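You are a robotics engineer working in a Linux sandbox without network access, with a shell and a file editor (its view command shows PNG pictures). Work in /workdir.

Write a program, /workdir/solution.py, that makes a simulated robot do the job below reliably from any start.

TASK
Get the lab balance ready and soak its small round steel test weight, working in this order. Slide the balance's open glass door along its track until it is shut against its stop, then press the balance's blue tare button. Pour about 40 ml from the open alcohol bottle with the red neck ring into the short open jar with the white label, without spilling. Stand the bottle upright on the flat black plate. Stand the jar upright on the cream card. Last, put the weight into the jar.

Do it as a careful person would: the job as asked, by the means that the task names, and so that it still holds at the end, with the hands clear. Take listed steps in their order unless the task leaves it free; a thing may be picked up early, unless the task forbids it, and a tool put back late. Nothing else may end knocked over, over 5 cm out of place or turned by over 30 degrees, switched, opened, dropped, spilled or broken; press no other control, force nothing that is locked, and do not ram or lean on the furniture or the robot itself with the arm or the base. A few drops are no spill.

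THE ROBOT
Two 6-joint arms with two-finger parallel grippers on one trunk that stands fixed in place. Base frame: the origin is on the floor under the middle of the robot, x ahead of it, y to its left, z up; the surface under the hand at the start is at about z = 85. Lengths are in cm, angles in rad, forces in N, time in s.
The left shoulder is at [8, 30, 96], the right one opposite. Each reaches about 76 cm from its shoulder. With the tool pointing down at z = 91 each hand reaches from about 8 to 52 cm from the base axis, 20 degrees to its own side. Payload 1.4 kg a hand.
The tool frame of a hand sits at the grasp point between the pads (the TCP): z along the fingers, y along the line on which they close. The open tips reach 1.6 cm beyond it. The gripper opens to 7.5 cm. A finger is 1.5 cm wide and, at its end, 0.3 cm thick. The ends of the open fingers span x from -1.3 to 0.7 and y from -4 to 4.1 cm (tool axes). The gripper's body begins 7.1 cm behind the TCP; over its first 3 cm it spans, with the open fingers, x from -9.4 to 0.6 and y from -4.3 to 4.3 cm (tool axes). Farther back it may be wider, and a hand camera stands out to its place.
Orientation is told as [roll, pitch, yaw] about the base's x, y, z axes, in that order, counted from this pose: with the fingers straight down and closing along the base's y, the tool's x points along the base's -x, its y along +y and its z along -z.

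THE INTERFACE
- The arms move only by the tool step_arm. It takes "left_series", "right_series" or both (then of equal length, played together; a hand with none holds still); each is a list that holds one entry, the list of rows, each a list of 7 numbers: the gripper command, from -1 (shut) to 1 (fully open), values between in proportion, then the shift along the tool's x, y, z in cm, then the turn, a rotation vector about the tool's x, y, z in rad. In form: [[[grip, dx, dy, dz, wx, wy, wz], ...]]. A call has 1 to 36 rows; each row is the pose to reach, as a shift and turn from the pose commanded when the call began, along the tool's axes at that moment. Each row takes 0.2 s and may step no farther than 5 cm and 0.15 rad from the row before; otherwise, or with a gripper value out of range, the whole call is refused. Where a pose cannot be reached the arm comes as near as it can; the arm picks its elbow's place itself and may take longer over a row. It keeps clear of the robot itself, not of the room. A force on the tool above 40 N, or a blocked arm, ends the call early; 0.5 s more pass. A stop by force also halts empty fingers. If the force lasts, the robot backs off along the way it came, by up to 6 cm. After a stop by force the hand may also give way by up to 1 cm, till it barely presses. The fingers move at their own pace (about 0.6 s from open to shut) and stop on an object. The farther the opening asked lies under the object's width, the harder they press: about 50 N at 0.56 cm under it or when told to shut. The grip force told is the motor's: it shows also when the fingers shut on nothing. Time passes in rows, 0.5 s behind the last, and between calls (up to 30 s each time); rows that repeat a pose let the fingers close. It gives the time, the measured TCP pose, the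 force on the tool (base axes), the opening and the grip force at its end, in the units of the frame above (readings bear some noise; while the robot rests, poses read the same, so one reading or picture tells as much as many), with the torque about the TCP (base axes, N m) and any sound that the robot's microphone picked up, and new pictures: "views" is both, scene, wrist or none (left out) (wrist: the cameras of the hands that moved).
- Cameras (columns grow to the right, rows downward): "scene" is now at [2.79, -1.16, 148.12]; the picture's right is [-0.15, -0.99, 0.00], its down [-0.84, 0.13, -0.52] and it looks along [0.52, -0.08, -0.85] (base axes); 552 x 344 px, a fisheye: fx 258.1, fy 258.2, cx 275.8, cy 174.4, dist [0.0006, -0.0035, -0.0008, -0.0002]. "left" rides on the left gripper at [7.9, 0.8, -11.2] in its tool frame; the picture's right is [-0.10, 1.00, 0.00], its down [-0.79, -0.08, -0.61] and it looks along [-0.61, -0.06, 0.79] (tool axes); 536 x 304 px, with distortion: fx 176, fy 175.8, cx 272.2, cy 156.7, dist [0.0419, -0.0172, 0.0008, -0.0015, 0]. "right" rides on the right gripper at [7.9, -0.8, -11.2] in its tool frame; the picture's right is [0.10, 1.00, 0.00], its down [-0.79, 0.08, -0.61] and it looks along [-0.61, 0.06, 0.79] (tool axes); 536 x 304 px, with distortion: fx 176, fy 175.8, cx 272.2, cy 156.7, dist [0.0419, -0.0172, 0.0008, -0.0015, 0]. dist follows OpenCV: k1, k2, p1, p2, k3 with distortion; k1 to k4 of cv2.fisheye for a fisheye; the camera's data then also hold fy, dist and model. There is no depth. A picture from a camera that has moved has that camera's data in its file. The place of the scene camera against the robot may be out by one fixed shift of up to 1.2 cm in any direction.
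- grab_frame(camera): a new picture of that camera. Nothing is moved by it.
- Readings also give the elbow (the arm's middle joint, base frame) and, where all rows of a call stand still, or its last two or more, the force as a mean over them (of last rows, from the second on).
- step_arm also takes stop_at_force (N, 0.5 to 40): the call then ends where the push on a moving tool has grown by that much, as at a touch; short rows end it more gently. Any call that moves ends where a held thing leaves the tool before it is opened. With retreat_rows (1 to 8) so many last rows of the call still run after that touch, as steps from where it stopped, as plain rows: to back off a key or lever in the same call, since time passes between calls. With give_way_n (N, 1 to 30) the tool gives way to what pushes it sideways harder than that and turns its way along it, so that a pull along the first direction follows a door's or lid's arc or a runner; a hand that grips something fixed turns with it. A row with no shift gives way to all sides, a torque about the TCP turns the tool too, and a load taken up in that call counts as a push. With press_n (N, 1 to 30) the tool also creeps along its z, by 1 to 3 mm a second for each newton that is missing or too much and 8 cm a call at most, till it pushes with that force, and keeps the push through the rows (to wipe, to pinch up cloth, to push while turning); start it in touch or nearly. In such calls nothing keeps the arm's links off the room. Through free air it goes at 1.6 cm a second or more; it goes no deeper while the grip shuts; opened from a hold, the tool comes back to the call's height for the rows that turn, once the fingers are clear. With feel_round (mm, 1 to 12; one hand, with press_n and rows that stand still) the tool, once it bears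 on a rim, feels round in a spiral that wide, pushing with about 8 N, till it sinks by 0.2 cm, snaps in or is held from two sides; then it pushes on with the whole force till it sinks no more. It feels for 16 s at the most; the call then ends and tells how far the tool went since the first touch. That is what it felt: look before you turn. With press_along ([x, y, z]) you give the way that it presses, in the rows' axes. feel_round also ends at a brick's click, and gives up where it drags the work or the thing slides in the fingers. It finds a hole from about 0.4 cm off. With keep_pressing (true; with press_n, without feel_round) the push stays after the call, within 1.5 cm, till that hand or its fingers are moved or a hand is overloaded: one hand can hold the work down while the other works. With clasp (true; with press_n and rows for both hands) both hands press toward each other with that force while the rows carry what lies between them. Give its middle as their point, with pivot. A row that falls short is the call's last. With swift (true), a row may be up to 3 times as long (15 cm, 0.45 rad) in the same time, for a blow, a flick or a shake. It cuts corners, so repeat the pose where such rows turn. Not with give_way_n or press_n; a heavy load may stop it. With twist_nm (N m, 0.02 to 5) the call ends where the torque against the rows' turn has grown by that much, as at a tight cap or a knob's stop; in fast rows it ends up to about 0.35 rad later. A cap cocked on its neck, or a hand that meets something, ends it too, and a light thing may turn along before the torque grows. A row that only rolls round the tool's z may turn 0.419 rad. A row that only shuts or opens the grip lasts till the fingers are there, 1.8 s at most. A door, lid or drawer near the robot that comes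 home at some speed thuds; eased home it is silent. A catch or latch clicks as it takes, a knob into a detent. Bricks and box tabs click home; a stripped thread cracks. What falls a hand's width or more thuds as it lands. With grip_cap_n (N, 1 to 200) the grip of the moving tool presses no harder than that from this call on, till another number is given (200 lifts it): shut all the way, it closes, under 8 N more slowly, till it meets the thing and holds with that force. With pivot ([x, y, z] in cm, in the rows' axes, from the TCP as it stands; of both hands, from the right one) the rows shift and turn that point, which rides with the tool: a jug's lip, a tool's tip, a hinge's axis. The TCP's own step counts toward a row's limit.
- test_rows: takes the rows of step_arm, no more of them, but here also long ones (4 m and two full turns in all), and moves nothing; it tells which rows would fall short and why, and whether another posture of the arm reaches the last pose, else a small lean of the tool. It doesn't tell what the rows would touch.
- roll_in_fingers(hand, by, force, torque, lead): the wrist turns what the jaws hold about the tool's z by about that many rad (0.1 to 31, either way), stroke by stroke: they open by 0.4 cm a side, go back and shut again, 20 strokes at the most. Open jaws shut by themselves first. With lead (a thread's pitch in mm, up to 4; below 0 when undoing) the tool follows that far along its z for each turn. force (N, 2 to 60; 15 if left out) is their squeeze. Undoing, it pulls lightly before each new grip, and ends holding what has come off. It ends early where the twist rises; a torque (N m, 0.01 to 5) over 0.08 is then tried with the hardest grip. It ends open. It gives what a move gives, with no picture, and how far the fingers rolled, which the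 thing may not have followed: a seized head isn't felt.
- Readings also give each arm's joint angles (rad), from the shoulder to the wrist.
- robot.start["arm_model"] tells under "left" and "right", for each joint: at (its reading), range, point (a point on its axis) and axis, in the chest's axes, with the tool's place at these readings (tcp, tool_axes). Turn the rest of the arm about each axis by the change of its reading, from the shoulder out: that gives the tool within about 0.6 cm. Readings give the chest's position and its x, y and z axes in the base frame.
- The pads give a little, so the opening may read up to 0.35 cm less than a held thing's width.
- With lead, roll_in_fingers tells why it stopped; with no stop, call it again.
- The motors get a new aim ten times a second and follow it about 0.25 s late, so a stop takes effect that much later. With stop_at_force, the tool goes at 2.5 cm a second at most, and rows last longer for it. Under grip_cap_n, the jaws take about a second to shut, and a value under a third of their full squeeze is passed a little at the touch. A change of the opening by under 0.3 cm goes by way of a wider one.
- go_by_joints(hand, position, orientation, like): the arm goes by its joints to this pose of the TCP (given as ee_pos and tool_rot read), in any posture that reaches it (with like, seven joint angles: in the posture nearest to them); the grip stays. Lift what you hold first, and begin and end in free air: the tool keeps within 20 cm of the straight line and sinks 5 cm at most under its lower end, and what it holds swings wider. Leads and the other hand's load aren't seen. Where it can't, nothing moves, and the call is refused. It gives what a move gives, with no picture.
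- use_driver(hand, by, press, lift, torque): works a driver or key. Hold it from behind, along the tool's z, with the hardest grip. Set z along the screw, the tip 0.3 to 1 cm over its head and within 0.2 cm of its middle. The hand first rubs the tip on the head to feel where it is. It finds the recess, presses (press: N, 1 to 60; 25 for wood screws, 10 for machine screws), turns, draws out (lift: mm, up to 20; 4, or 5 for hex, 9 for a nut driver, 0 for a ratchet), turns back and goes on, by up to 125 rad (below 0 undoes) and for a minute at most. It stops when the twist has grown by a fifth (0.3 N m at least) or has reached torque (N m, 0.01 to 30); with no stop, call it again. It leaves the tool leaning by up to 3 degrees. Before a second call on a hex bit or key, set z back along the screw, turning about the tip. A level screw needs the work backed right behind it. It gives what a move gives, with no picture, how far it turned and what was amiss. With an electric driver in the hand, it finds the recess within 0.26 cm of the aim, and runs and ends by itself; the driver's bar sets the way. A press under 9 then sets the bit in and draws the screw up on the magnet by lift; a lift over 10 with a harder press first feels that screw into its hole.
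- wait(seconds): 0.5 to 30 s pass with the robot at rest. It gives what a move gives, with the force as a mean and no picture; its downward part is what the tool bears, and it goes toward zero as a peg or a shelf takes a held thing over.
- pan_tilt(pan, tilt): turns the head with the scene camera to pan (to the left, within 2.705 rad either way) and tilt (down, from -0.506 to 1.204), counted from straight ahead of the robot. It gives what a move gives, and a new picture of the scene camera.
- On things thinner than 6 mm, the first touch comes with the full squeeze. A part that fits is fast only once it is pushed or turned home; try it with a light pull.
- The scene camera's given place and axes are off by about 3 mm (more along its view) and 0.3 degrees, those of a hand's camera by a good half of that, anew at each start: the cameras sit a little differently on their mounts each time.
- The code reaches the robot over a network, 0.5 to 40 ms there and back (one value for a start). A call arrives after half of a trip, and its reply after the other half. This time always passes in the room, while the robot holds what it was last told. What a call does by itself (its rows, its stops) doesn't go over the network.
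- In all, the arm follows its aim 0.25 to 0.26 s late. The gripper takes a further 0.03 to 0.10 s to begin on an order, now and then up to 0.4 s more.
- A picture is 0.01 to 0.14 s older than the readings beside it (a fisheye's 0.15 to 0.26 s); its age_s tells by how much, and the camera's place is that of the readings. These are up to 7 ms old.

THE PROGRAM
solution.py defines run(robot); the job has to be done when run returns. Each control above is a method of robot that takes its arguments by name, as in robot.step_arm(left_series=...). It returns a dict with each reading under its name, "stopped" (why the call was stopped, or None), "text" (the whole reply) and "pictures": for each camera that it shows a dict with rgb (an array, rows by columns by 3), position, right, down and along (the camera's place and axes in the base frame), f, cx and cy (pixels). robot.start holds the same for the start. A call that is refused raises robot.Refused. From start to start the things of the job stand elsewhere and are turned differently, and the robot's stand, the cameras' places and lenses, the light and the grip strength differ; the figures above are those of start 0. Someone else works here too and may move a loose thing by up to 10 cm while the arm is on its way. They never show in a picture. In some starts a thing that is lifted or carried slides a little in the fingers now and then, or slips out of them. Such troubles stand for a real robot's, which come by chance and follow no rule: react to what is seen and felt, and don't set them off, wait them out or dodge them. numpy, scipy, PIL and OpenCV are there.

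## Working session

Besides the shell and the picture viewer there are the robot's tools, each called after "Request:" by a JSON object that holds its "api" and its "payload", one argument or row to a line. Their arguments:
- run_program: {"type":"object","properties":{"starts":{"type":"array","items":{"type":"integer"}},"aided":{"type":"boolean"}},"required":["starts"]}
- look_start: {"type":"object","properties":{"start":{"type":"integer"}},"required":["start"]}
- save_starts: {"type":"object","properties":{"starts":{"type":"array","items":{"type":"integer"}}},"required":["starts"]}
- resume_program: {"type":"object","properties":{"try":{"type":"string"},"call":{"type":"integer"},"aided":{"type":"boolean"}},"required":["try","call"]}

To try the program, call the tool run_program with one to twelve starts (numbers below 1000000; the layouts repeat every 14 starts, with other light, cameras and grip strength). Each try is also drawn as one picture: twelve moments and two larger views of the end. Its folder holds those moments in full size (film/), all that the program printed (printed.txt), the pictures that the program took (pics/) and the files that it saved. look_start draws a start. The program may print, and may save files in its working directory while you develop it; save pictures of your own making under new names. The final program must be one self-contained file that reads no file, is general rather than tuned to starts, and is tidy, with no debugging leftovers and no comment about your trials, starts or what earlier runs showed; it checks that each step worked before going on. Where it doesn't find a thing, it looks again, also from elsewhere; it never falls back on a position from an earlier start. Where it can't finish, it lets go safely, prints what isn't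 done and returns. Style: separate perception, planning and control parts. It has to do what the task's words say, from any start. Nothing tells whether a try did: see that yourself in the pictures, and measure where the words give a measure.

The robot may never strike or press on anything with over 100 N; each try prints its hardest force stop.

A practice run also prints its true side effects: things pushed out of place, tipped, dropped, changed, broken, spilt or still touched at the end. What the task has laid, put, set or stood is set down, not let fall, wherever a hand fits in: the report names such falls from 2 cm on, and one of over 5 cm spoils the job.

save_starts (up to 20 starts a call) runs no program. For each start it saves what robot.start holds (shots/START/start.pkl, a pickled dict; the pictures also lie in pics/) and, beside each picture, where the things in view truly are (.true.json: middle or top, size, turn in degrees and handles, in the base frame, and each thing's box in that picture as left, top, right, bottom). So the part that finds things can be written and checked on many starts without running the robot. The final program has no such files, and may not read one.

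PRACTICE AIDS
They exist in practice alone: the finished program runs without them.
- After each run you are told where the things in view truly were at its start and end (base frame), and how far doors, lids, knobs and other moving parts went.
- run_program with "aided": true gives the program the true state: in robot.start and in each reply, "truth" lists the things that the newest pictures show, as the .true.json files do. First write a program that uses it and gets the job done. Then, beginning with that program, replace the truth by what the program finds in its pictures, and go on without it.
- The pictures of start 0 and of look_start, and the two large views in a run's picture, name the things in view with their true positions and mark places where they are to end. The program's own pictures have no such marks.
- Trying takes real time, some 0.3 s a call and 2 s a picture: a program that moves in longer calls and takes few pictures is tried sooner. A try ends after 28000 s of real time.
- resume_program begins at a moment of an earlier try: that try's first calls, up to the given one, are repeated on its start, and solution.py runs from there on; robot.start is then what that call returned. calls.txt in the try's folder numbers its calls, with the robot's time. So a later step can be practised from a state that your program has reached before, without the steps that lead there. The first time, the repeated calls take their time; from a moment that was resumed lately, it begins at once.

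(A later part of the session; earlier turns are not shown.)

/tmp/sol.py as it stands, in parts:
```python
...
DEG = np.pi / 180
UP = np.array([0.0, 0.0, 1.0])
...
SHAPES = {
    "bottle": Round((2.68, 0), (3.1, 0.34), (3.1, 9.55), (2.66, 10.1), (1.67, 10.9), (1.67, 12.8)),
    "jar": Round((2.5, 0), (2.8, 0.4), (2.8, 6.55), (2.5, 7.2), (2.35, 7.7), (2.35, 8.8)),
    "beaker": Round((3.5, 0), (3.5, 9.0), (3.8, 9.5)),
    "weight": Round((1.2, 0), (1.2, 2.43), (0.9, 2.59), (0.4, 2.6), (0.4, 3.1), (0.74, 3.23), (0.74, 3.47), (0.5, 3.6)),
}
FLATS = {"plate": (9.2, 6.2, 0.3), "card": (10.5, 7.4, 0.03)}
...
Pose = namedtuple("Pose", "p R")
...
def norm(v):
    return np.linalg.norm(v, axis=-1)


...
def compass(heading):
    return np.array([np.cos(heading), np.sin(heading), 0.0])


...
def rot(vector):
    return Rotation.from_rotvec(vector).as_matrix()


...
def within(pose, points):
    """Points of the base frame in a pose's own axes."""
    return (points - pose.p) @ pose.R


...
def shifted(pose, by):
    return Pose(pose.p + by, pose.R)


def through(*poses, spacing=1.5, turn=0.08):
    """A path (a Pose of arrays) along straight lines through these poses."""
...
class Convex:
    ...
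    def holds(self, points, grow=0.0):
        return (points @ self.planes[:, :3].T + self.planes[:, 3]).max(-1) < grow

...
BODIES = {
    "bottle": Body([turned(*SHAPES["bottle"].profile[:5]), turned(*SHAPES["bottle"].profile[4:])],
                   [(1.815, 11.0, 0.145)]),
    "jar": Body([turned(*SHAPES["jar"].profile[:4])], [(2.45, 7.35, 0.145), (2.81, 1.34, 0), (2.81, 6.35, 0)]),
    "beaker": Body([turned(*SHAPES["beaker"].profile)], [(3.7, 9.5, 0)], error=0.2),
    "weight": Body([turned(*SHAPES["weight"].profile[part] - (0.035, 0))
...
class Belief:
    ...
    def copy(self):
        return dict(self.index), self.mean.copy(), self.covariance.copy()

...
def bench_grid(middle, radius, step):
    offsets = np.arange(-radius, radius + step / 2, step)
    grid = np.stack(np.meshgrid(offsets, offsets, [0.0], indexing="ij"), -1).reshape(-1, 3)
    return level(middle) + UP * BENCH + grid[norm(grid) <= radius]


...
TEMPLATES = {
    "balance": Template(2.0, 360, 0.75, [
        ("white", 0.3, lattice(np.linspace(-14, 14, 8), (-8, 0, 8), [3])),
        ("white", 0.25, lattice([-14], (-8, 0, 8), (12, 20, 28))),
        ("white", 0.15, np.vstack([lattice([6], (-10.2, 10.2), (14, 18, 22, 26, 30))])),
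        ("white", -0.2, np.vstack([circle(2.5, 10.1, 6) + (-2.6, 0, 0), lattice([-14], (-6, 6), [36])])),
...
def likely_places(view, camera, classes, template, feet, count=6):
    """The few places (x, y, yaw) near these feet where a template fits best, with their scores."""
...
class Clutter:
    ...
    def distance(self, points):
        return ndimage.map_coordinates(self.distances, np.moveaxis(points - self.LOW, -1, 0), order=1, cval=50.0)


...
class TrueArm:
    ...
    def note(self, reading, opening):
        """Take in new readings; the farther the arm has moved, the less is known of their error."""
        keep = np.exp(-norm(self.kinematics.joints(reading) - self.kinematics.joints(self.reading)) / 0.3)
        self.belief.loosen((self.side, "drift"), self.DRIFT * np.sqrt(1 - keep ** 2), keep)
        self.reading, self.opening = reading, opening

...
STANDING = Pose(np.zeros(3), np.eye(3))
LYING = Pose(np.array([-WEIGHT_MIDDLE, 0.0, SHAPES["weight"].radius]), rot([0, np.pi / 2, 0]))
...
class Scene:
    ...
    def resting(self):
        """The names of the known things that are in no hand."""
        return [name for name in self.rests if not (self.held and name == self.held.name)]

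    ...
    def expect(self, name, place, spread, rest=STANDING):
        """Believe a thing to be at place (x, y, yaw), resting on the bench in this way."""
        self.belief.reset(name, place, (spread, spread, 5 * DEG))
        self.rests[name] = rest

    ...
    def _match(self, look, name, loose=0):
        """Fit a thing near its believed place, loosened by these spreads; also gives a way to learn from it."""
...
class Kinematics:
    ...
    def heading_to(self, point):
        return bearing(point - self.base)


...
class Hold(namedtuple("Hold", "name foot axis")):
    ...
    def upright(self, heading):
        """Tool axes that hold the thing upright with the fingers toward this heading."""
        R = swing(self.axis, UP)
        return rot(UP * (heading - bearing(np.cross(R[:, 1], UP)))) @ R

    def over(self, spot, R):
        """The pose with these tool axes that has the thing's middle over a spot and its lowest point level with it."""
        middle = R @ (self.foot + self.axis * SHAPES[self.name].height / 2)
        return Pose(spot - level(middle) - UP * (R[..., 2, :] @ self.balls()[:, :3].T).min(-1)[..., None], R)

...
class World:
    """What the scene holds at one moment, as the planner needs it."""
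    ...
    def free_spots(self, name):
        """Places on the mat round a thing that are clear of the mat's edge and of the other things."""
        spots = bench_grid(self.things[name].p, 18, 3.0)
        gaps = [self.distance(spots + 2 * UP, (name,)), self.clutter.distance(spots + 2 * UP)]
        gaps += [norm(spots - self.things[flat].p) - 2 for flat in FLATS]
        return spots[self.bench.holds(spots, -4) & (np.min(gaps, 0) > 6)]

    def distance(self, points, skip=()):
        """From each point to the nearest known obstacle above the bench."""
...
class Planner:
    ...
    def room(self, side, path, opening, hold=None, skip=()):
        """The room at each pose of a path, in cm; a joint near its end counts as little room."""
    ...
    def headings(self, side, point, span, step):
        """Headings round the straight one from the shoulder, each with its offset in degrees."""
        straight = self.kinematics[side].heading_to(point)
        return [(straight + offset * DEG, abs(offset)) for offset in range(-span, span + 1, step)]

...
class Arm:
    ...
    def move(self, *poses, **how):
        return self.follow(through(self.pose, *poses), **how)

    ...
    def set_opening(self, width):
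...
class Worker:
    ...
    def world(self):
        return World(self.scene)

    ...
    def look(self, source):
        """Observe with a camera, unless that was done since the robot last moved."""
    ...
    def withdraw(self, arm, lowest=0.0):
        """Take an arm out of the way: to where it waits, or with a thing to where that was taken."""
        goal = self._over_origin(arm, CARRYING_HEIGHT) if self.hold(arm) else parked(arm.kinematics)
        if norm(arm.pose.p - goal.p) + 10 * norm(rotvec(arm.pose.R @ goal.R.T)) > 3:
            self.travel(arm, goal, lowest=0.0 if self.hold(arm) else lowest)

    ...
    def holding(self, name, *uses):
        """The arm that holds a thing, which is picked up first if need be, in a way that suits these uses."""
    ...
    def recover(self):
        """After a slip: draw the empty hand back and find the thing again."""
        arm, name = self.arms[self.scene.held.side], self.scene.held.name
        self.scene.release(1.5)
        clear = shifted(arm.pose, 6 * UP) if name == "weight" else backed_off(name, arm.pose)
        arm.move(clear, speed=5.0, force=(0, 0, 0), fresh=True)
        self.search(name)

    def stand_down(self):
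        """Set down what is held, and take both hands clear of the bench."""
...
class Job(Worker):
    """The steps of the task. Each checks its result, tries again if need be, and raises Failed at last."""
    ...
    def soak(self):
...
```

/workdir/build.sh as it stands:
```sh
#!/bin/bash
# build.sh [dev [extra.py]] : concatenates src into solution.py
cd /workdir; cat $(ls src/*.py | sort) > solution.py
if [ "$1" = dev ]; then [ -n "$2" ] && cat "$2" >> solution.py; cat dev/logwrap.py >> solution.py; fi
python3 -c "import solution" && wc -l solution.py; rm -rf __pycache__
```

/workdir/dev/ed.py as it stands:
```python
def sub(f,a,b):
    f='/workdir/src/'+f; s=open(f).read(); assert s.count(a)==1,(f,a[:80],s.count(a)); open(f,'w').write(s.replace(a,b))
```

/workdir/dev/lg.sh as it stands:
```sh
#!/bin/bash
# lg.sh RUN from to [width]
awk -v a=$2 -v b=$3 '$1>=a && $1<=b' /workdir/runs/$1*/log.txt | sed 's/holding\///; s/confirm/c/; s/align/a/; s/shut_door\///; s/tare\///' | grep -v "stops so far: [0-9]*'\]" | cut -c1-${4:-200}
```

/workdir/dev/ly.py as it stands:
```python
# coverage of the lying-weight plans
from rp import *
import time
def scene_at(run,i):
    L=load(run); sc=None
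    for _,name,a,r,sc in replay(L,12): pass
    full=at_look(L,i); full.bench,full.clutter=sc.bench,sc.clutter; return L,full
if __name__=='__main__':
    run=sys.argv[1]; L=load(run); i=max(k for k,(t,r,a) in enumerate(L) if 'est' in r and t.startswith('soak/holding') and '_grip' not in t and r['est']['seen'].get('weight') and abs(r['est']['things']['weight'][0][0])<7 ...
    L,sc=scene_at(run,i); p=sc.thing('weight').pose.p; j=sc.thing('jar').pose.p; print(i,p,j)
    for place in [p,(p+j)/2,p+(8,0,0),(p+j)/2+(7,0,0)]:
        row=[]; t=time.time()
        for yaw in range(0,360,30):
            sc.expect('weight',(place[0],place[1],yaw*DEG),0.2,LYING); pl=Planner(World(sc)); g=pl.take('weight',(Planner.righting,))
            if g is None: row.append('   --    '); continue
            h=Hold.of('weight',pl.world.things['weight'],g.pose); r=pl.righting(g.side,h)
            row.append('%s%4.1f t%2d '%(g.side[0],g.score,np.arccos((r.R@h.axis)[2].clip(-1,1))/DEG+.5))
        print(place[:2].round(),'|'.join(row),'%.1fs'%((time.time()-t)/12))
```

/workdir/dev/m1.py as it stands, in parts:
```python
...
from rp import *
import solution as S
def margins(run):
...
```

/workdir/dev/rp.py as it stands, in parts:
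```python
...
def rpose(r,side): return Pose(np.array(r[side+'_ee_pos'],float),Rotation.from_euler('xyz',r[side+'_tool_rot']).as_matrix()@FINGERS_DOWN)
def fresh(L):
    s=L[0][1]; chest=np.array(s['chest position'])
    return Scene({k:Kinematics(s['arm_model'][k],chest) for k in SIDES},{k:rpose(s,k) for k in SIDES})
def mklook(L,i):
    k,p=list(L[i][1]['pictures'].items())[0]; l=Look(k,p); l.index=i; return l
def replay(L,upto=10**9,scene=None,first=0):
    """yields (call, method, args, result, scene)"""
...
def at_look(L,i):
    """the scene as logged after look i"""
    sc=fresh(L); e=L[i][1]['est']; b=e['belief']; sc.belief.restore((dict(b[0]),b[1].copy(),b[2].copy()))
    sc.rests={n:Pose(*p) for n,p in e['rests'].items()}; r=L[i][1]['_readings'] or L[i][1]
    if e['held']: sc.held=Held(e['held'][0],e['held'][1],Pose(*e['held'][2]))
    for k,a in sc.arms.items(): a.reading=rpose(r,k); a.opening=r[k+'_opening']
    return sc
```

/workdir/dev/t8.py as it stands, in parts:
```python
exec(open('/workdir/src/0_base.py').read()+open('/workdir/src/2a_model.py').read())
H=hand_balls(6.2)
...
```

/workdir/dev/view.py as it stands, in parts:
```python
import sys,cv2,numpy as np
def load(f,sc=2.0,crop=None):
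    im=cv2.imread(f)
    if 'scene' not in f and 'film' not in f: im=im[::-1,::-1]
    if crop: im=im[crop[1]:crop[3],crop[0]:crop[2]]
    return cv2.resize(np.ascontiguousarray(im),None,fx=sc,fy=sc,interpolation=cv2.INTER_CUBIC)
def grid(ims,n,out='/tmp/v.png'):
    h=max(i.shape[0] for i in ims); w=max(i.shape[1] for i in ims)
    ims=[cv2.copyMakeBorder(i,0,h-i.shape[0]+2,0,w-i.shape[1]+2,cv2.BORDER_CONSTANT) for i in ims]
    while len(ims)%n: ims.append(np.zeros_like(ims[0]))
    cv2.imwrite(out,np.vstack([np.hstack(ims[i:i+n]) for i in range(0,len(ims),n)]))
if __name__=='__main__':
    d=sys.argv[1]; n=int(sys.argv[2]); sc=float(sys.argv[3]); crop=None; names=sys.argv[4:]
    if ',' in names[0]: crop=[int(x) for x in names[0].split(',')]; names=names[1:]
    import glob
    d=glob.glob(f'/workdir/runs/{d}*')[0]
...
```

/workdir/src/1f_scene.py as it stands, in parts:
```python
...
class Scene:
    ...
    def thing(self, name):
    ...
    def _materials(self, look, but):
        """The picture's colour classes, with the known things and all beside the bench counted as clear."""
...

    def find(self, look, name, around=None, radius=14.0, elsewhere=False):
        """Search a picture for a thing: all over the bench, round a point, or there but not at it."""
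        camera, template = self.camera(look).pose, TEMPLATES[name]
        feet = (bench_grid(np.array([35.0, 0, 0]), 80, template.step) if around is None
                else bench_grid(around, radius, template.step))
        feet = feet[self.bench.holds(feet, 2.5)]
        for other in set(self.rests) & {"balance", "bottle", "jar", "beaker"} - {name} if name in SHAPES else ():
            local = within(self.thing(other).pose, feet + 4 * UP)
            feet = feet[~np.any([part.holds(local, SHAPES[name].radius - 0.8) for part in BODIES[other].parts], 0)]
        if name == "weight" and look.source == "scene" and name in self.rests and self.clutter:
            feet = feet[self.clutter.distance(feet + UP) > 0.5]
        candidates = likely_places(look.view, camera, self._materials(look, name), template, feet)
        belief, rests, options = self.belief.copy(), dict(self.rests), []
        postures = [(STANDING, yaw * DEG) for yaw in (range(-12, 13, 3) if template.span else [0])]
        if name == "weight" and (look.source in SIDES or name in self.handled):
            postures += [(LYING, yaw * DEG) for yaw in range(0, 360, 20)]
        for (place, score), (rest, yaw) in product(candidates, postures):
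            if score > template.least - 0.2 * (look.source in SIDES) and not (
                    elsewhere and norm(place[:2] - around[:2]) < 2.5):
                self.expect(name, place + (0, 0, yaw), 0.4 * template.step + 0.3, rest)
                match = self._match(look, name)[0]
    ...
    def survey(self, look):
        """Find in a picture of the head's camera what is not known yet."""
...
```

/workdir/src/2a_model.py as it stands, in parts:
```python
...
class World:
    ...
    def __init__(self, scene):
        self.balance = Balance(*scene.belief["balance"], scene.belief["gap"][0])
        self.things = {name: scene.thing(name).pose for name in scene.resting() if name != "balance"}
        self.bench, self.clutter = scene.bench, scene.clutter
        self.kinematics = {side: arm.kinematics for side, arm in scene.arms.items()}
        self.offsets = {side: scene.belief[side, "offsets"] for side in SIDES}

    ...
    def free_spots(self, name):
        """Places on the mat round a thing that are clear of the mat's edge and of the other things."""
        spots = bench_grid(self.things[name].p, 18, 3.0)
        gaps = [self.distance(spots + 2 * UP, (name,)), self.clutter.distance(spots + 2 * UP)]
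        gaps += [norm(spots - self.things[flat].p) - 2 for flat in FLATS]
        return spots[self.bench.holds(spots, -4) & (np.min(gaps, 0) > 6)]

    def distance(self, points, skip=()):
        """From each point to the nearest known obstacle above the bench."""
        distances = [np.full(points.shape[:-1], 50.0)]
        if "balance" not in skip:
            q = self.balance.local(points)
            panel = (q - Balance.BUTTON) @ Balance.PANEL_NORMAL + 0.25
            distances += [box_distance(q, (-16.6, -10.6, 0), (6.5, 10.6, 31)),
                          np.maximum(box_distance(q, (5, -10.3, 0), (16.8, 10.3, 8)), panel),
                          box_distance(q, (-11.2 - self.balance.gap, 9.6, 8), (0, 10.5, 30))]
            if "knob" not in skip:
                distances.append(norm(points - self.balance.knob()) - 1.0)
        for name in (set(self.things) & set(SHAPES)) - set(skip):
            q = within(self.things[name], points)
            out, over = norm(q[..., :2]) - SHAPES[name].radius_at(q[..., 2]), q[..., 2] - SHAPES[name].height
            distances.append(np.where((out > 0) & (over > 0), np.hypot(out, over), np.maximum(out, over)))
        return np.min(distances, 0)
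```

```bash
cd /workdir/dev && head -12 lib.py; sed -i 's/^import solution as S$/S=sys.modules[Scene.__module__]/' m1.py; export MALLOC_TRIM_THRESHOLD_=1000000000 MALLOC_MMAP_THRESHOLD_=1000000000; sed -i "s/    i=\[e for e in.*/    i=[k for k,(t,r,a) in enumerate(L) if k and 'scene' in r['pictures']][1]; look=mklook(L,i)\n    for k,a in sc.arms.items(): a.note(rpose(L[i][1],k),7.5)/" m1.py;  (python3 m1.py 012_start0 012_start1 011_start2 014_start3 011_start4 013_start5 013_start6 > /tmp/a.txt 2>&1 &  python3 m1.py 013_start7 011_start8 014_start9 014_start11 011_start12 011_start13 > /tmp/b.txt 2>&1; wait); cat /tmp/a.txt /tmp/b.txt
```

```text
import os; os.environ['OMP_NUM_THREADS']=os.environ['OPENBLAS_NUM_THREADS']='1'
import sys,time,json,pickle,glob,os
_here=os.path.dirname(__file__)
_src=''
for f in sorted(os.listdir('/workdir/src')):
    if f.endswith('.py'): _src+=open('/workdir/src/'+f).read()
open('/tmp/sol%d'%os.getpid(),'w').write(_src); os.rename('/tmp/sol%d'%os.getpid(),'/tmp/sol.py')
sys.path.insert(0,'/tmp')
from sol import *
from L import loadlog,pics,img
from view import grid
NAMES={'bottle':'alcohol bottle','jar':'nozzle tip jar','beaker':'lab beaker','weight':'test weight','plate':'black shim plate','card':'lot card'}
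Traceback (most recent call last):
  File "/workdir/dev/m1.py", line 25, in <module>
    for run in sys.argv[1:]: margins(run)
                             ~~~~~~~^^^^^
  File "/workdir/dev/m1.py", line 6, in margins
    i=[k for k,(t,r,a) in enumerate(L) if k and 'scene' in r['pictures']][1]; look=mklook(L,i)
      ~~~~~~~~~~~~~~~~~~~~~~~~~~~~~~~~~~~~~~~~~~~~~~~~~~~~~~~~~~~~~~~~~~~^^^
IndexError: list index out of range
start7 car 0.89+0.97/0.49+0.53(49,-18) pla 0.98+0.88/0.78+0.75(75,-24) bot 0.93+0.73/0.65+0.63(56,-25) jar 1.03+0.56/0.77+0.56(50,3) bea 0.72+0.62/0.62+0.40(66,25) wei 1.05+0.74/0.81+0.71(81,-62)
start8 car 0.95+0.91/0.54+0.53(46,6) pla 0.99+0.91/0.65+0.43(78,59) bot 0.97+0.63/0.67+0.62(63,-9) jar 1.08+0.68/0.73+0.49(60,-24) bea 0.79+0.74/0.63+0.53(77,-5) wei 1.02+0.80/0.81+0.77(82,-47)
start9 car 0.97+0.78/0.54+0.62(40,10) pla 0.97+0.83/0.57+0.58(74,67) bot 1.08+0.63/0.60+0.64(56,-9) jar 1.07+0.54/0.86+0.51(52,22) bea 0.78+0.74/0.60+0.50(76,-12) wei 1.07+0.71/0.82+0.76(76,-48)
start11 car 0.97+0.96/0.55+0.61(47,10) pla 0.93+0.82/0.66+0.67(76,-4) bot 1.00+0.60/0.78+0.47(90,0) jar 1.03+0.64/0.74+0.43(60,-20) bea 0.71+0.68/0.66+0.46(75,-4) wei 0.96+0.87/0.78+0.76(81,-43)
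start12 car 0.98+0.96/0.54+0.53(57,-6) pla 1.00+0.86/0.58+0.70(82,-17) bot 0.96+0.64/0.64+0.57(68,-20) jar 1.10+0.57/0.75+0.49(58,15) bea 0.78+0.70/0.64+0.56(76,-15) wei 1.04+0.79/0.80+0.78(86,-57)
start13 car 0.94+0.94/0.52+0.46(36,-39) pla 1.00+0.79/0.62+0.56(54,-73) bot 1.05+0.58/0.65+0.55(42,-51) jar 1.03+0.71/0.84+0.45(57,-32) wei 1.02+0.76/0.80+0.58(33,-67)
```

```bash
cd /workdir/dev && python3 - <<'E'
from ed import sub
s=open('/workdir/src/1f_scene.py').read()
a=s.index('    def find(self'); b=s.index('        belief, rests, options = self.belief.copy()')
s=s[:a]+'''    def _possible(self, look, name, feet):
        """Those of these places on the bench where the picture could show the thing."""
        feet = feet[self.bench.holds(feet, 2.5)]
        for other in set(self.rests) & {"balance", "bottle", "jar", "beaker"} - {name} if name in SHAPES else ():
            local = within(self.thing(other).pose, feet + 4 * UP)
            feet = feet[~np.any([part.holds(local, SHAPES[name].radius - 0.8) for part in BODIES[other].parts], 0)]
        if name == "weight":
            # Much else looks like a small grey blob, so keep to the hands' reach and to what was free mat.
            feet = feet[np.min([norm(feet - arm.kinematics.base) for arm in self.arms.values()], 0) < 67]
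            if look.source == "scene" and name in self.rests and self.clutter:
                feet = feet[self.clutter.distance(feet + UP) > 0.5]
        return feet

    def find(self, look, name, around=None, radius=14.0, elsewhere=False):
        """Search a picture for a thing: all over the bench, round a point, or there but not at it."""
        camera, template = self.camera(look).pose, TEMPLATES[name]
        feet = self._possible(look, name, bench_grid(np.array([35.0, 0, 0]), 80, template.step) if around is None
                              else bench_grid(around, radius, template.step))
        candidates = likely_places(look.view, camera, self._materials(look, name), template, feet)
'''+s[b:]
open('/workdir/src/1f_scene.py','w').write(s)
E
cat > x_topple.py <<'E'


def run(robot):
    job = Job(robot); job.survey()
    try:
        for phi in (90, 0, -130, 180):
            try:
                arm = job.holding("weight")
                hold, pl = job.hold(arm), job.planner
                spots = pl.world.free_spots("weight"); spots = spots[pl.world.bench.holds(spots, -7)]
                spot = spots[norm(spots - arm.kinematics.base).argmin()]
                straight, opts = arm.kinematics.heading_to(spot), []
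                for (h, off), d in product(pl.headings(arm.side, spot, 90, 15), range(-90, 91, 10)):
                    R = rot(np.cross(UP, compass(straight + (phi + d) * DEG)) * 50 * DEG) @ hold.upright(h)
                    pose = hold.over(spot + 0.3 * UP, R)
                    if pl.room(arm.side, through(pose, shifted(pose, 3 * UP)), 5.0, skip=("weight",)).min() > 0.8:
                        opts.append((abs(d) + off / 10, d, R))
                _, d, R = min(opts, key=lambda o: o[0])
                print("topple toward", round(straight / DEG + phi + d))
                job.origin = Pose(spot, R); job.withdraw(arm)
                arm.move(hold.over(spot + 0.4 * UP, R), speed=3.0); arm.set_opening(6.0)
                job.recover()
            except Dropped:
                job.recover()
        job.soak()
    finally:
        job.stand_down()
E
cd .. && ./build.sh dev dev/x_topple.py
```

```text
2372 solution.py
```

Request:
{"api": "run_program", "payload": {
  "starts": [3],
  "aided": true
}}

```text
start 3: the program ran to its end; ended at 72 s after 39 calls; force stops 0; side effects: none; picture: runs/016_start3/film.png
truly, at the start (base frame, cm): lab balance side door middle [70.1, 0.9, 104.2], slid to 10.8 (shut 0.0, open 10.8); alcohol bottle middle [48.9, -6.6, 91.4], turned 63.0 degrees; nozzle tip jar middle [45.5, 17.4, 89.4], turned -99.0 degrees; black shim plate middle [45.4, -20.8, 85.1], turned -138.0 degrees; lot card middle [45.1, 5.7, 85.0], turned 50.0 degrees; test weight middle [43.7, 37.2, 86.8], turned -104.0 degrees; lab beaker middle [56.0, -25.0, 89.7], turned -90.0 degrees; nozzle tip middle [50.0, -43.0, 86.5], turned -90.0 degrees; nozzle tip middle [50.0, -46.0, 86.5], turned -90.0 degrees; sponge middle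 [61.0, -41.0, 86.6]; curing box cord middle [70.8, 44.4, 85.8]; lid middle [75.0, -25.0, 85.8], turned -90.0 degrees; curing box plug middle [75.8, 40.0, 90.2], turned -90.0 degrees; balance pan middle [73.6, 15.2, 94.3], turned -150.0 degrees; lab balance middle [72.3, 17.5, 100.5], turned -150.0 degrees; degreaser spray bottle middle [77.0, -47.0, 96.2], turned 110.0 degrees
truly, at the end (base frame, cm): lab balance side door middle [70.1, 0.9, 104.2], slid to 10.8 (shut 0.0, open 10.8); alcohol bottle middle [48.9, -6.6, 91.4], turned 63.0 degrees; nozzle tip jar middle [45.5, 17.4, 89.4], turned -99.0 degrees; black shim plate middle [45.4, -20.8, 85.1], turned -138.0 degrees; lot card middle [45.1, 5.7, 85.0], turned 50.0 degrees; test weight middle [46.3, 30.5, 86.8], turned -100.0 degrees; nozzle tip middle [50.0, -46.0, 86.5], turned -90.0 degrees; nozzle tip middle [50.0, -43.0, 86.5], turned -90.0 degrees; nozzle tip middle [50.0, -40.0, 86.5], turned -90.0 degrees; nozzle tip middle [50.0, -37.0, 86.5], turned -90.0 degrees; pre-inked stamp middle [50.0, 70.0, 88.7], turned -90.0 degrees
truly, parts that move: lab balance side door slides from 0 (shut) to 108 (open) mm: 108 at the start, 108 to 108 on the way, 108 at the end; white print button slides from 0 (shut) to 4 (open) mm: -0 at the start, -0 to -0 on the way, -0 at the end; lab balance tare button slides from 0 (shut) to 2 (open) mm: -0 at the start, -0 to -0 on the way, -0 at the end; purple start button slides from 0 (shut) to 4 (open) mm: -0 at the start, -0 to -0 on the way, -0 at the end; curing box drawer slides from 0 (shut) to 160 (open) mm: 0 at the start, 0 to 0 on the way, 0 at the end
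 17   find weight scene True [43.77 36.98 85.  ] [46.28 30.13 85.  ] 0.0 [0.84 1.  ]
 19   INSPECT False [46.36 30.08  1.89] [([46.2, 30.4, 86.8], -100.0, 0)]
Traceback (most recent call last):
  File "solution.py", line 2367, in run
    _run(robot)
    ~~~~^^^^^^^
  File "solution.py", line 2251, in run
    spots = pl.world.free_spots("weight"); spots = spots[pl.world.bench.holds(spots, -7)]
  File "solution.py", line 1257, in free_spots
    spots = bench_grid(self.things[name].p, 18, 3.0)
                       ~~~~~~~~~~~^^^^^^
KeyError: 'weight'

calls 39 pics 18 cpu 24
```

```bash
cd /workdir/dev && python3 - <<'E'
from ed import sub
sub('2a_model.py','''        self.things = {name: scene.thing(name).pose for name in scene.resting() if name != "balance"}
''','''        self.things = {name: scene.thing(name).pose for name in scene.rests}
        self.obstacles = set(scene.resting()) & set(SHAPES)
''')
sub('2a_model.py','for name in (set(self.things) & set(SHAPES)) - set(skip):','for name in self.obstacles - set(skip):')
sub('2a_model.py','for flat in FLATS]\n        return spots','for flat in set(FLATS) & set(self.things)]\n        return spots')
E
cd .. && ./build.sh dev dev/x_topple.py
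```

```text
2373 solution.py
```

Request:
{"api": "run_program", "payload": {
  "starts": [3],
  "aided": true
}}

```text
start 3: the program ran to its end; ended at 66 s after 35 calls; force stops 0; side effects: none; picture: runs/017_start3/film.png
truly, at the start (base frame, cm): lab balance side door middle [70.1, 0.9, 104.2], slid to 10.8 (shut 0.0, open 10.8); alcohol bottle middle [48.9, -6.6, 91.4], turned 63.0 degrees; nozzle tip jar middle [45.5, 17.4, 89.4], turned -99.0 degrees; black shim plate middle [45.4, -20.8, 85.1], turned -138.0 degrees; lot card middle [45.1, 5.7, 85.0], turned 50.0 degrees; test weight middle [43.7, 37.2, 86.8], turned -104.0 degrees; lab beaker middle [56.0, -25.0, 89.7], turned -90.0 degrees; nozzle tip middle [50.0, -43.0, 86.5], turned -90.0 degrees; nozzle tip middle [50.0, -46.0, 86.5], turned -90.0 degrees; sponge middle [61.0, -41.0, 86.6]; curing box cord middle [70.8, 44.4, 85.8]; lid middle [75.0, -25.0, 85.8], turned -90.0 degrees; curing box plug middle [75.8, 40.0, 90.2], turned -90.0 degrees; balance pan middle [73.6, 15.2, 94.3], turned -150.0 degrees; lab balance middle [72.3, 17.5, 100.5], turned -150.0 degrees; degreaser spray bottle middle [77.0, -47.0, 96.2], turned 110.0 degrees
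truly, at the end (base frame, cm): lab balance side door middle [70.1, 0.9, 104.2], slid to 10.8 (shut 0.0, open 10.8); lab balance tare button middle [62.4, 22.6, 91.1], slid to -0.0 (shut 0.0, open 0.2); alcohol bottle middle [48.9, -6.6, 91.4], turned 63.0 degrees; nozzle tip jar middle [45.5, 17.4, 89.4], turned -99.0 degrees; black shim plate middle [45.4, -20.8, 85.1], turned -138.0 degrees; lot card middle [45.1, 5.7, 85.0], turned 50.0 degrees; test weight middle [43.9, 37.1, 86.8], turned -105.0 degrees; nozzle tip middle [50.0, -46.0, 86.5], turned -90.0 degrees; nozzle tip middle [50.0, -43.0, 86.5], turned -90.0 degrees; nozzle tip middle [50.0, -40.0, 86.5], turned -90.0 degrees; nozzle tip middle [50.0, -37.0, 86.5], turned -90.0 degrees; pre-inked stamp middle [50.0, 70.0, 88.7], turned -90.0 degrees
truly, parts that move: lab balance side door slides from 0 (shut) to 108 (open) mm: 108 at the start, 108 to 108 on the way, 108 at the end; white print button slides from 0 (shut) to 4 (open) mm: -0 at the start, -0 to -0 on the way, -0 at the end; lab balance tare button slides from 0 (shut) to 2 (open) mm: -0 at the start, -0 to -0 on the way, -0 at the end; purple start button slides from 0 (shut) to 4 (open) mm: -0 at the start, -0 to -0 on the way, -0 at the end; curing box drawer slides from 0 (shut) to 160 (open) mm: 0 at the start, 0 to 0 on the way, 0 at the end
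Traceback (most recent call last):
  File "solution.py", line 2368, in run
    _run(robot)
    ~~~~^^^^^^^
  File "solution.py", line 2253, in run
    spot = spots[norm(spots - arm.kinematics.base).argmin()]
                 ~~~~~~~~~~~~~~~~~~~~~~~~~~~~~~~~~~~~~~~~^^
ValueError: attempt to get argmin of an empty sequence

calls 35 pics 15 cpu 20
```

```bash
cd /workdir/dev && export MALLOC_TRIM_THRESHOLD_=1000000000 MALLOC_MMAP_THRESHOLD_=1000000000; cat > fs.py <<'E'
from rp import *
for run in sys.argv[1:]:
    L=load(run); sc=fresh(L)
    i=[k for k,(t,r,a) in enumerate(L) if k and 'scene' in r['pictures']][1]; look=mklook(L,i)
    for k,a in sc.arms.items(): a.note(rpose(L[i][1],k),7.5)
    sc.survey(look); w=World(sc); s=w.free_spots('weight'); p=w.things['weight'].p
    inside=-(p@w.bench.planes[:,:3].T+w.bench.planes[:,3])[abs(w.bench.planes[:,2])<0.5].max()
    print(run,p[:2].round(),'inside %.1f'%inside,len(s),'x',s[:,0].min().round(),s[:,0].max().round(),'y',s[:,1].min().round(),s[:,1].max().round(),flush=True)
E
(python3 fs.py 012_start1 011_start2 014_start3 011_start4 013_start5 013_start6 > /tmp/a.txt 2>&1 &  python3 fs.py 013_start7 011_start8 014_start9 014_start11 011_start12 011_start13 > /tmp/b.txt 2>&1; wait); cat /tmp/a.txt /tmp/b.txt
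```

```text
Traceback (most recent call last):
  File "/workdir/dev/fs.py", line 4, in <module>
    i=[k for k,(t,r,a) in enumerate(L) if k and 'scene' in r['pictures']][1]; look=mklook(L,i)
      ~~~~~~~~~~~~~~~~~~~~~~~~~~~~~~~~~~~~~~~~~~~~~~~~~~~~~~~~~~~~~~~~~~~^^^
IndexError: list index out of range
013_start7 [51. 17.] inside 5.6 31 x 51.0 66.0 y 2.0 35.0
011_start8 [48. 40.] inside 0.6 29 x 54.0 66.0 y 31.0 55.0
014_start9 [50. 32.] inside 9.5 28 x 47.0 59.0 y 29.0 50.0
014_start11 [51. 46.] inside 4.6 48 x 51.0 66.0 y 34.0 64.0
011_start12 [62. 27.] inside 10.1 38 x 56.0 74.0 y 24.0 45.0
011_start13 [ 64. -11.] inside 1.0 33 x 58.0 82.0 y -23.0 -2.0
```

```bash
cd /workdir && sed -i 's/; spots = spots\[pl.world.bench.holds(spots, -7)\]//' dev/x_topple.py && ./build.sh dev dev/x_topple.py
```

```text
2373 solution.py
```

Request:
{"api": "run_program", "payload": {
  "starts": [9],
  "aided": true
}}

```text
start 9: the program ran to its end; ended at 118 s after 44 calls; force stops 0; side effects: none; picture: runs/018_start9/film.png
truly, at the start (base frame, cm): lab balance side door middle [70.1, 0.9, 104.2], slid to 10.8 (shut 0.0, open 10.8); alcohol bottle middle [60.2, -9.1, 91.4], turned -13.0 degrees; nozzle tip jar middle [50.3, 20.7, 89.4], turned 7.0 degrees; black shim plate middle [58.7, -3.0, 85.1], turned -155.0 degrees; lot card middle [45.7, 9.3, 85.0], turned -4.0 degrees; test weight middle [50.8, 32.0, 86.8], turned -88.0 degrees; nozzle tip middle [50.0, -43.0, 86.5], turned -90.0 degrees; lab beaker middle [56.0, -25.0, 89.7], turned -90.0 degrees; nozzle tip middle [50.0, -46.0, 86.5], turned -90.0 degrees; sponge middle [61.0, -41.0, 86.6]; curing box cord middle [70.8, 44.4, 85.8]; lid middle [75.0, -25.0, 85.8], turned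 -90.0 degrees; curing box plug middle [75.8, 40.0, 90.2], turned -90.0 degrees; balance pan middle [73.6, 15.2, 94.3], turned -150.0 degrees; lab balance middle [72.3, 17.5, 100.5], turned -150.0 degrees; degreaser spray bottle middle [77.0, -47.0, 96.2], turned 110.0 degrees
truly, at the end (base frame, cm): lab balance side door middle [70.1, 0.9, 104.2], slid to 10.8 (shut 0.0, open 10.8); lab balance tare button middle [62.4, 22.6, 91.1], slid to -0.0 (shut 0.0, open 0.2); alcohol bottle middle [60.2, -9.1, 91.4], turned -13.0 degrees; nozzle tip jar middle [50.6, 20.0, 89.4], turned 7.0 degrees; black shim plate middle [58.7, -3.0, 85.1], turned -155.0 degrees; lot card middle [45.7, 9.3, 85.0], turned -4.0 degrees; test weight middle [48.3, 24.2, 86.2], turned -113.0 degrees; nozzle tip middle [50.0, -46.0, 86.5], turned -90.0 degrees; nozzle tip middle [50.0, -43.0, 86.5], turned -90.0 degrees; nozzle tip middle [50.0, -40.0, 86.5], turned -90.0 degrees; nozzle tip middle [50.0, -37.0, 86.5], turned -90.0 degrees; pre-inked stamp middle [50.0, 70.0, 88.7], turned -90.0 degrees
truly, parts that move: lab balance side door slides from 0 (shut) to 108 (open) mm: 108 at the start, 108 to 108 on the way, 108 at the end; white print button slides from 0 (shut) to 4 (open) mm: -0 at the start, -0 to -0 on the way, -0 at the end; lab balance tare button slides from 0 (shut) to 2 (open) mm: -0 at the start, -0 to -0 on the way, -0 at the end; purple start button slides from 0 (shut) to 4 (open) mm: -0 at the start, -0 to -0 on the way, -0 at the end; curing box drawer slides from 0 (shut) to 160 (open) mm: 0 at the start, 0 to 0 on the way, 0 at the end
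topple toward 93
 31   find weight scene True [47.75 30.64 85.  ] [43.94 30.46 86.2 ] 1.2 [0.87 1.  ]
recovered
 38   find weight left True [43.94 30.41 86.2 ] [43.47 32.81 86.2 ] 1.2 [0.62 1.  ]
 38   INSPECT True [ 43.43  31.31 268.4 ] [([44.2, 32.2, 86.2], -167.0, 90)]
 41   find weight left True [43.51 32.77 86.2 ] [49.44 23.69 86.2 ] 1.2 [0.74 0.74]
 43   find weight left True [49.4  23.69 86.2 ] [46.94 24.51 86.2 ] 1.2 [0.67 0.7 ]
 43   INSPECT True [ 48.38  24.08 343.35] [([48.3, 24.2, 86.2], -113.0, 90)]
Traceback (most recent call last):
  File "solution.py", line 2368, in run
    _run(robot)
    ~~~~^^^^^^^
  File "solution.py", line 2250, in run
    arm = job.holding("weight")
  File "solution.py", line 1959, in holding
    raise Failed(f"no hand can take the {name} in a way that serves")
<run_path>.Failed: no hand can take the weight in a way that serves

calls 44 pics 20 cpu 49
```

```bash
cd /workdir/dev && python3 - <<'E'
from rp import *
L=load('018_start9')
for i in range(25,len(L)):
    t,r,a=L[i]; T={x['name']:x for x in r.get('truth',[])}; w=T.get('test weight')
    print(i,t[-40:],a['tool'][:4],r.get('time'),r.get('left_ee_pos'),r.get('left_tool_rot'),r.get('left_opening'),w and (w['centre'],w['yaw'],w['tilt']))
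E
./lg.sh 018_start9 30 44 170; python3 V.py 018_start9 3 3 weight -38 -41 -43 38 41 43
```

```text
25 holding/_grip:1989 grab None None None None ([50.7, 32.0, 88.8], -88.0, 1)
26 withdraw/travel step 54.5 [47.52, 34.17, 90.67] [-0.913, -0.4, 0.421] 1.39 ([47.8, 32.2, 89.4], -89.0, 50)
27  step 56.5 [47.49, 34.18, 88.75] [-0.918, -0.4, 0.421] 1.39 ([47.8, 32.2, 87.5], -89.0, 50)
28  step 58.3 [47.47, 34.0, 88.8] [-0.932, -0.398, 0.421] 5.98 ([47.4, 33.1, 86.5], -124.0, 80)
29 recover step 60.9 [47.47, 33.85, 94.42] [-0.932, -0.391, 0.421] 5.98 ([44.2, 32.2, 86.2], -167.0, 90)
30 recover/search/withdraw/travel step 65.0 [17.82, 50.9, 101.46] [0.059, -0.497, 0.953] 5.98 ([44.2, 32.2, 86.2], -167.0, 90)
31 recover/search/head_pictures pan_ 66.1 [17.82, 50.89, 101.46] [0.059, -0.497, 0.953] 5.98 ([44.2, 32.2, 86.2], -167.0, 90)
32 holding/inspect_weight step 69.6 [17.8, 50.9, 101.44] [0.063, -0.497, 0.957] 4.99 ([44.2, 32.2, 86.2], -167.0, 90)
33 holding/inspect_weight/travel step 72.7 [39.77, 30.27, 95.97] [0.04, -0.525, -0.08] 4.99 ([44.2, 32.2, 86.2], -167.0, 90)
34 holding/inspect_weight grab None None None None ([44.2, 32.2, 86.2], -167.0, 90)
35 ng/inspect_weight/search/withdraw/travel step 79.2 [17.9, 50.79, 101.27] [0.064, -0.49, 0.953] 4.99 ([44.2, 32.2, 86.2], -167.0, 90)
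36 ding/inspect_weight/search/head_pictures pan_ 80.3 [17.89, 50.78, 101.26] [0.064, -0.49, 0.953] 4.99 ([44.2, 32.2, 86.2], -167.0, 90)
37 holding/inspect_weight/travel step 85.4 [39.61, 30.19, 95.88] [0.037, -0.529, -0.079] 4.99 ([44.2, 32.2, 86.2], -167.0, 90)
38 holding/inspect_weight grab None None None None ([44.2, 32.2, 86.2], -167.0, 90)
39 holding/travel step 98.0 [43.32, 27.35, 90.06] [0.07, -0.695, 1.436] 4.99 ([48.3, 24.2, 86.2], -113.0, 90)
40 holding/_grip:1980/align/confirm grab None None None None ([48.3, 24.2, 86.2], -113.0, 90)
41 holding/_grip:1980/align/confirm grab None None None None ([48.3, 24.2, 86.2], -113.0, 90)
42 holding/inspect_weight/travel step 109.2 [45.11, 24.11, 95.7] [0.038, -0.524, -0.232] 4.99 ([48.3, 24.2, 86.2], -113.0, 90)
43 holding/inspect_weight grab None None None None ([48.3, 24.2, 86.2], -113.0, 90)
44 stand_down/withdraw/travel step 118.2 [17.94, 50.65, 101.31] [0.064, -0.487, 0.955] 4.99 ([48.3, 24.2, 86.2], -113.0, 90)
 31   find weight scene True [47.75 30.64 85.  ] [43.94 30.46 86.2 ] 1.2 [0.87 1.  ]
 34 inspect_weight L fin+90 wei!41 jar+53 car+95 pla+84 bal+86 bot+60 bea+79 but+86 | d 0.09 0.1 | car[-0.1  0. ] pla[-0.1 -0.2] bot[-0.3  0. ] jar[-0.1  0.1]
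 34   find weight left False [43.93 30.43 86.2 ]   [0.27 0.85]
 36   find weight scene True [43.93 30.43 86.2 ] [43.94 30.42 86.2 ] 1.2 [0.82 1.  ]
 38 inspect_weight L fin+91 wei!54 jar+52 car+96 pla+85 bal+84 bot+53 bea+82 but+86 | d 0.09 0.1 | car[-0.1  0. ] pla[-0.1 -0.2] bot[-0.3  0. ] jar[-0.2  0. ]
 38   find weight left True [43.94 30.41 86.2 ] [43.47 32.81 86.2 ] 1.2 [0.62 1.  ]
 38   INSPECT True [ 43.43  31.31 268.4 ] [([44.2, 32.2, 86.2], -167.0, 90)]
 38   TAKE weight left 2.52 head 88.4 lean 40.0
 40 _grip:1980/a/c L fin+93 jar+51 wei!14 | d 0.24 0.2 | jar[-0.3  0.7]
 41 _grip:1980/a/c S car+73 jar?18 pla+83 bot+60 bal+91 bea+69 kno+96 | car[-0.1 -0. ] pla[-0.  -0.2] bot[-0.2 -0. ]
 41   find weight left True [43.51 32.77 86.2 ] [49.44 23.69 86.2 ] 1.2 [0.74 0.74]
 41 _grip:1980/a/c L fin+93 jar+52 wei+79 | d 0.03 0.0 | jar[-0.3  0.6] wei[ 1.1 -0.5]
 41   a False [-6.01  9.17  0.02] [ 0.11 -0.06 -0.13]
 43 inspect_weight L fin+96 wei!54 jar!35 car+98 pla+89 bal?66 bot+54 bea+54 but+95 | d 0.09 0.1 | car[-0.1 -0. ] pla[-0.  -0.2] bot[-0.2 -0. ]
 43   find weight left True [49.4  23.69 86.2 ] [46.94 24.51 86.2 ] 1.2 [0.67 0.7 ]
 43   INSPECT True [ 48.38  24.08 343.35] [([48.3, 24.2, 86.2], -113.0, 90)]
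```

View /tmp/v.png

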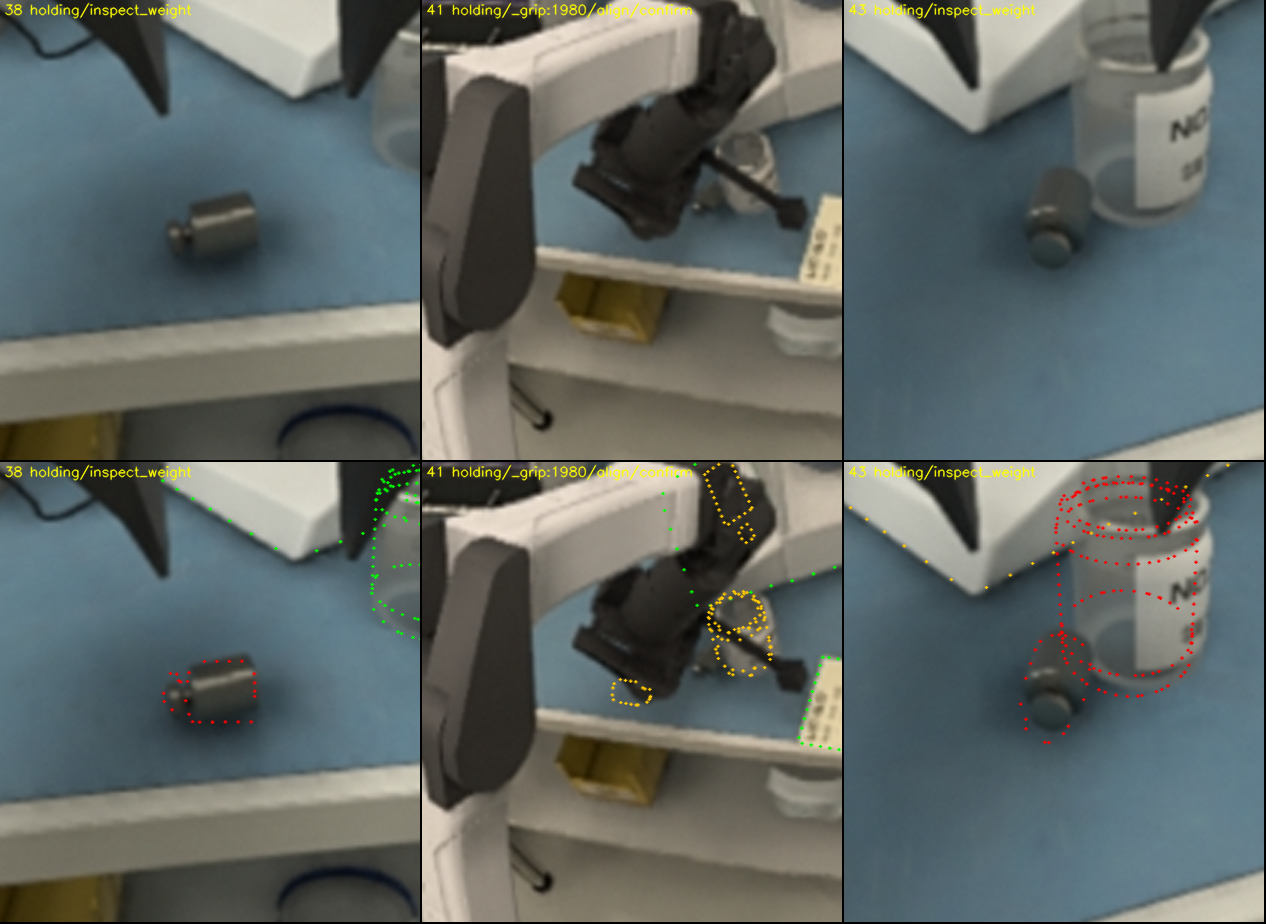

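```bash
cd /workdir/dev && export MALLOC_TRIM_THRESHOLD_=1000000000 MALLOC_MMAP_THRESHOLD_=1000000000; cat > ly2.py <<'E'
from ly import *
L=load('018_start9')
for _,name,a,r,s0 in replay(L,12): pass
ims=[]
for i in (34,38,40,43):
    sc=at_look(L,i); sc.bench,sc.clutter=s0.bench,s0.clutter; look=mklook(L,i); cam=sc.camera(look).pose
    w=[t for t in L[i][1]['truth'] if t['name']=='test weight'][0]; print(i,w['centre'],w['yaw'])
    feet=sc._possible(look,'weight',bench_grid(np.array(w['centre']),8,0.5)); cl=sc._materials(look,'weight')
    c=likely_places(look.view,cam,cl,TEMPLATES['weight'],feet); print([(p[:2].round(1).tolist(),round(float(s),2)) for p,s in c[:4]])
    for place in (c[0][0],np.r_[w['centre'][:2],0]):
        q=[]
        for rest,yaw in [(STANDING,0)]+[(LYING,y) for y in range(0,360,20)]:
            sc.expect('weight',place+(0,0,yaw*DEG),0.5,rest); q.append('%d:%02d'%(yaw,100*sc._match(look,'weight')[0].quality))
        print(' '.join(q))
    ims.append(np.hstack([look.view.rgb[...,::-1],np.uint8(255*np.dstack([cl['clear'],cl['steel'],cl['dark']]))]))
cv2.imwrite('/tmp/v.png',np.vstack(ims))
E
python3 ly2.py
```

```text
34 [44.2, 32.2, 86.2] -167.0
[([43.9, 31.9], 1.05), ([38.9, 36.7], 0.65), ([38.7, 34.7], 0.59), ([43.7, 37.9], 0.5)]
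0:35 0:38 20:47 40:35 60:43 80:47 100:50 120:34 140:32 160:40 180:46 200:39 220:48 240:27 260:45 280:49 300:32 320:49 340:34
0:35 0:38 20:45 40:36 60:50 80:45 100:50 120:34 140:30 160:37 180:42 200:34 220:32 240:28 260:37 280:50 300:30 320:50 340:37
38 [44.2, 32.2, 86.2] -167.0
[([44.0, 32.2], 1.04), ([38.7, 37.0], 0.65), ([38.7, 35.0], 0.59), ([38.7, 30.4], 0.51)]
0:39 0:34 20:43 40:49 60:49 80:47 100:53 120:37 140:46 160:37 180:37 200:35 220:34 240:36 260:47 280:49 300:48 320:48 340:34
0:40 0:33 20:44 40:49 60:41 80:51 100:48 120:36 140:37 160:31 180:38 200:30 220:30 240:33 260:62 280:42 300:40 320:48 340:36
40 [48.3, 24.2, 86.2] -113.0
[([48.1, 25.0], 0.86), ([54.6, 29.2], 0.64), ([54.3, 26.5], 0.59), ([52.6, 24.2], 0.57)]
0:40 0:43 20:47 40:32 60:44 80:31 100:29 120:45 140:54 160:78 180:45 200:32 220:33 240:39 260:42 280:56 300:45 320:44 340:58
0:45 0:53 20:39 40:31 60:45 80:28 100:66 120:52 140:50 160:78 180:36 200:51 220:26 240:51 260:36 280:44 300:41 320:37 340:86
43 [48.3, 24.2, 86.2] -113.0
[([48.1, 24.4], 0.92), ([49.1, 17.7], 0.65), ([51.8, 16.7], 0.65), ([54.5, 19.7], 0.62)]
0:50 0:47 20:48 40:48 60:27 80:37 100:35 120:29 140:56 160:64 180:31 200:43 220:47 240:40 260:46 280:37 300:59 320:56 340:66
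0:50 0:41 20:50 40:41 60:34 80:24 100:36 120:40 140:59 160:66 180:29 200:42 220:50 240:47 260:46 280:37 300:59 320:51 340:66
```

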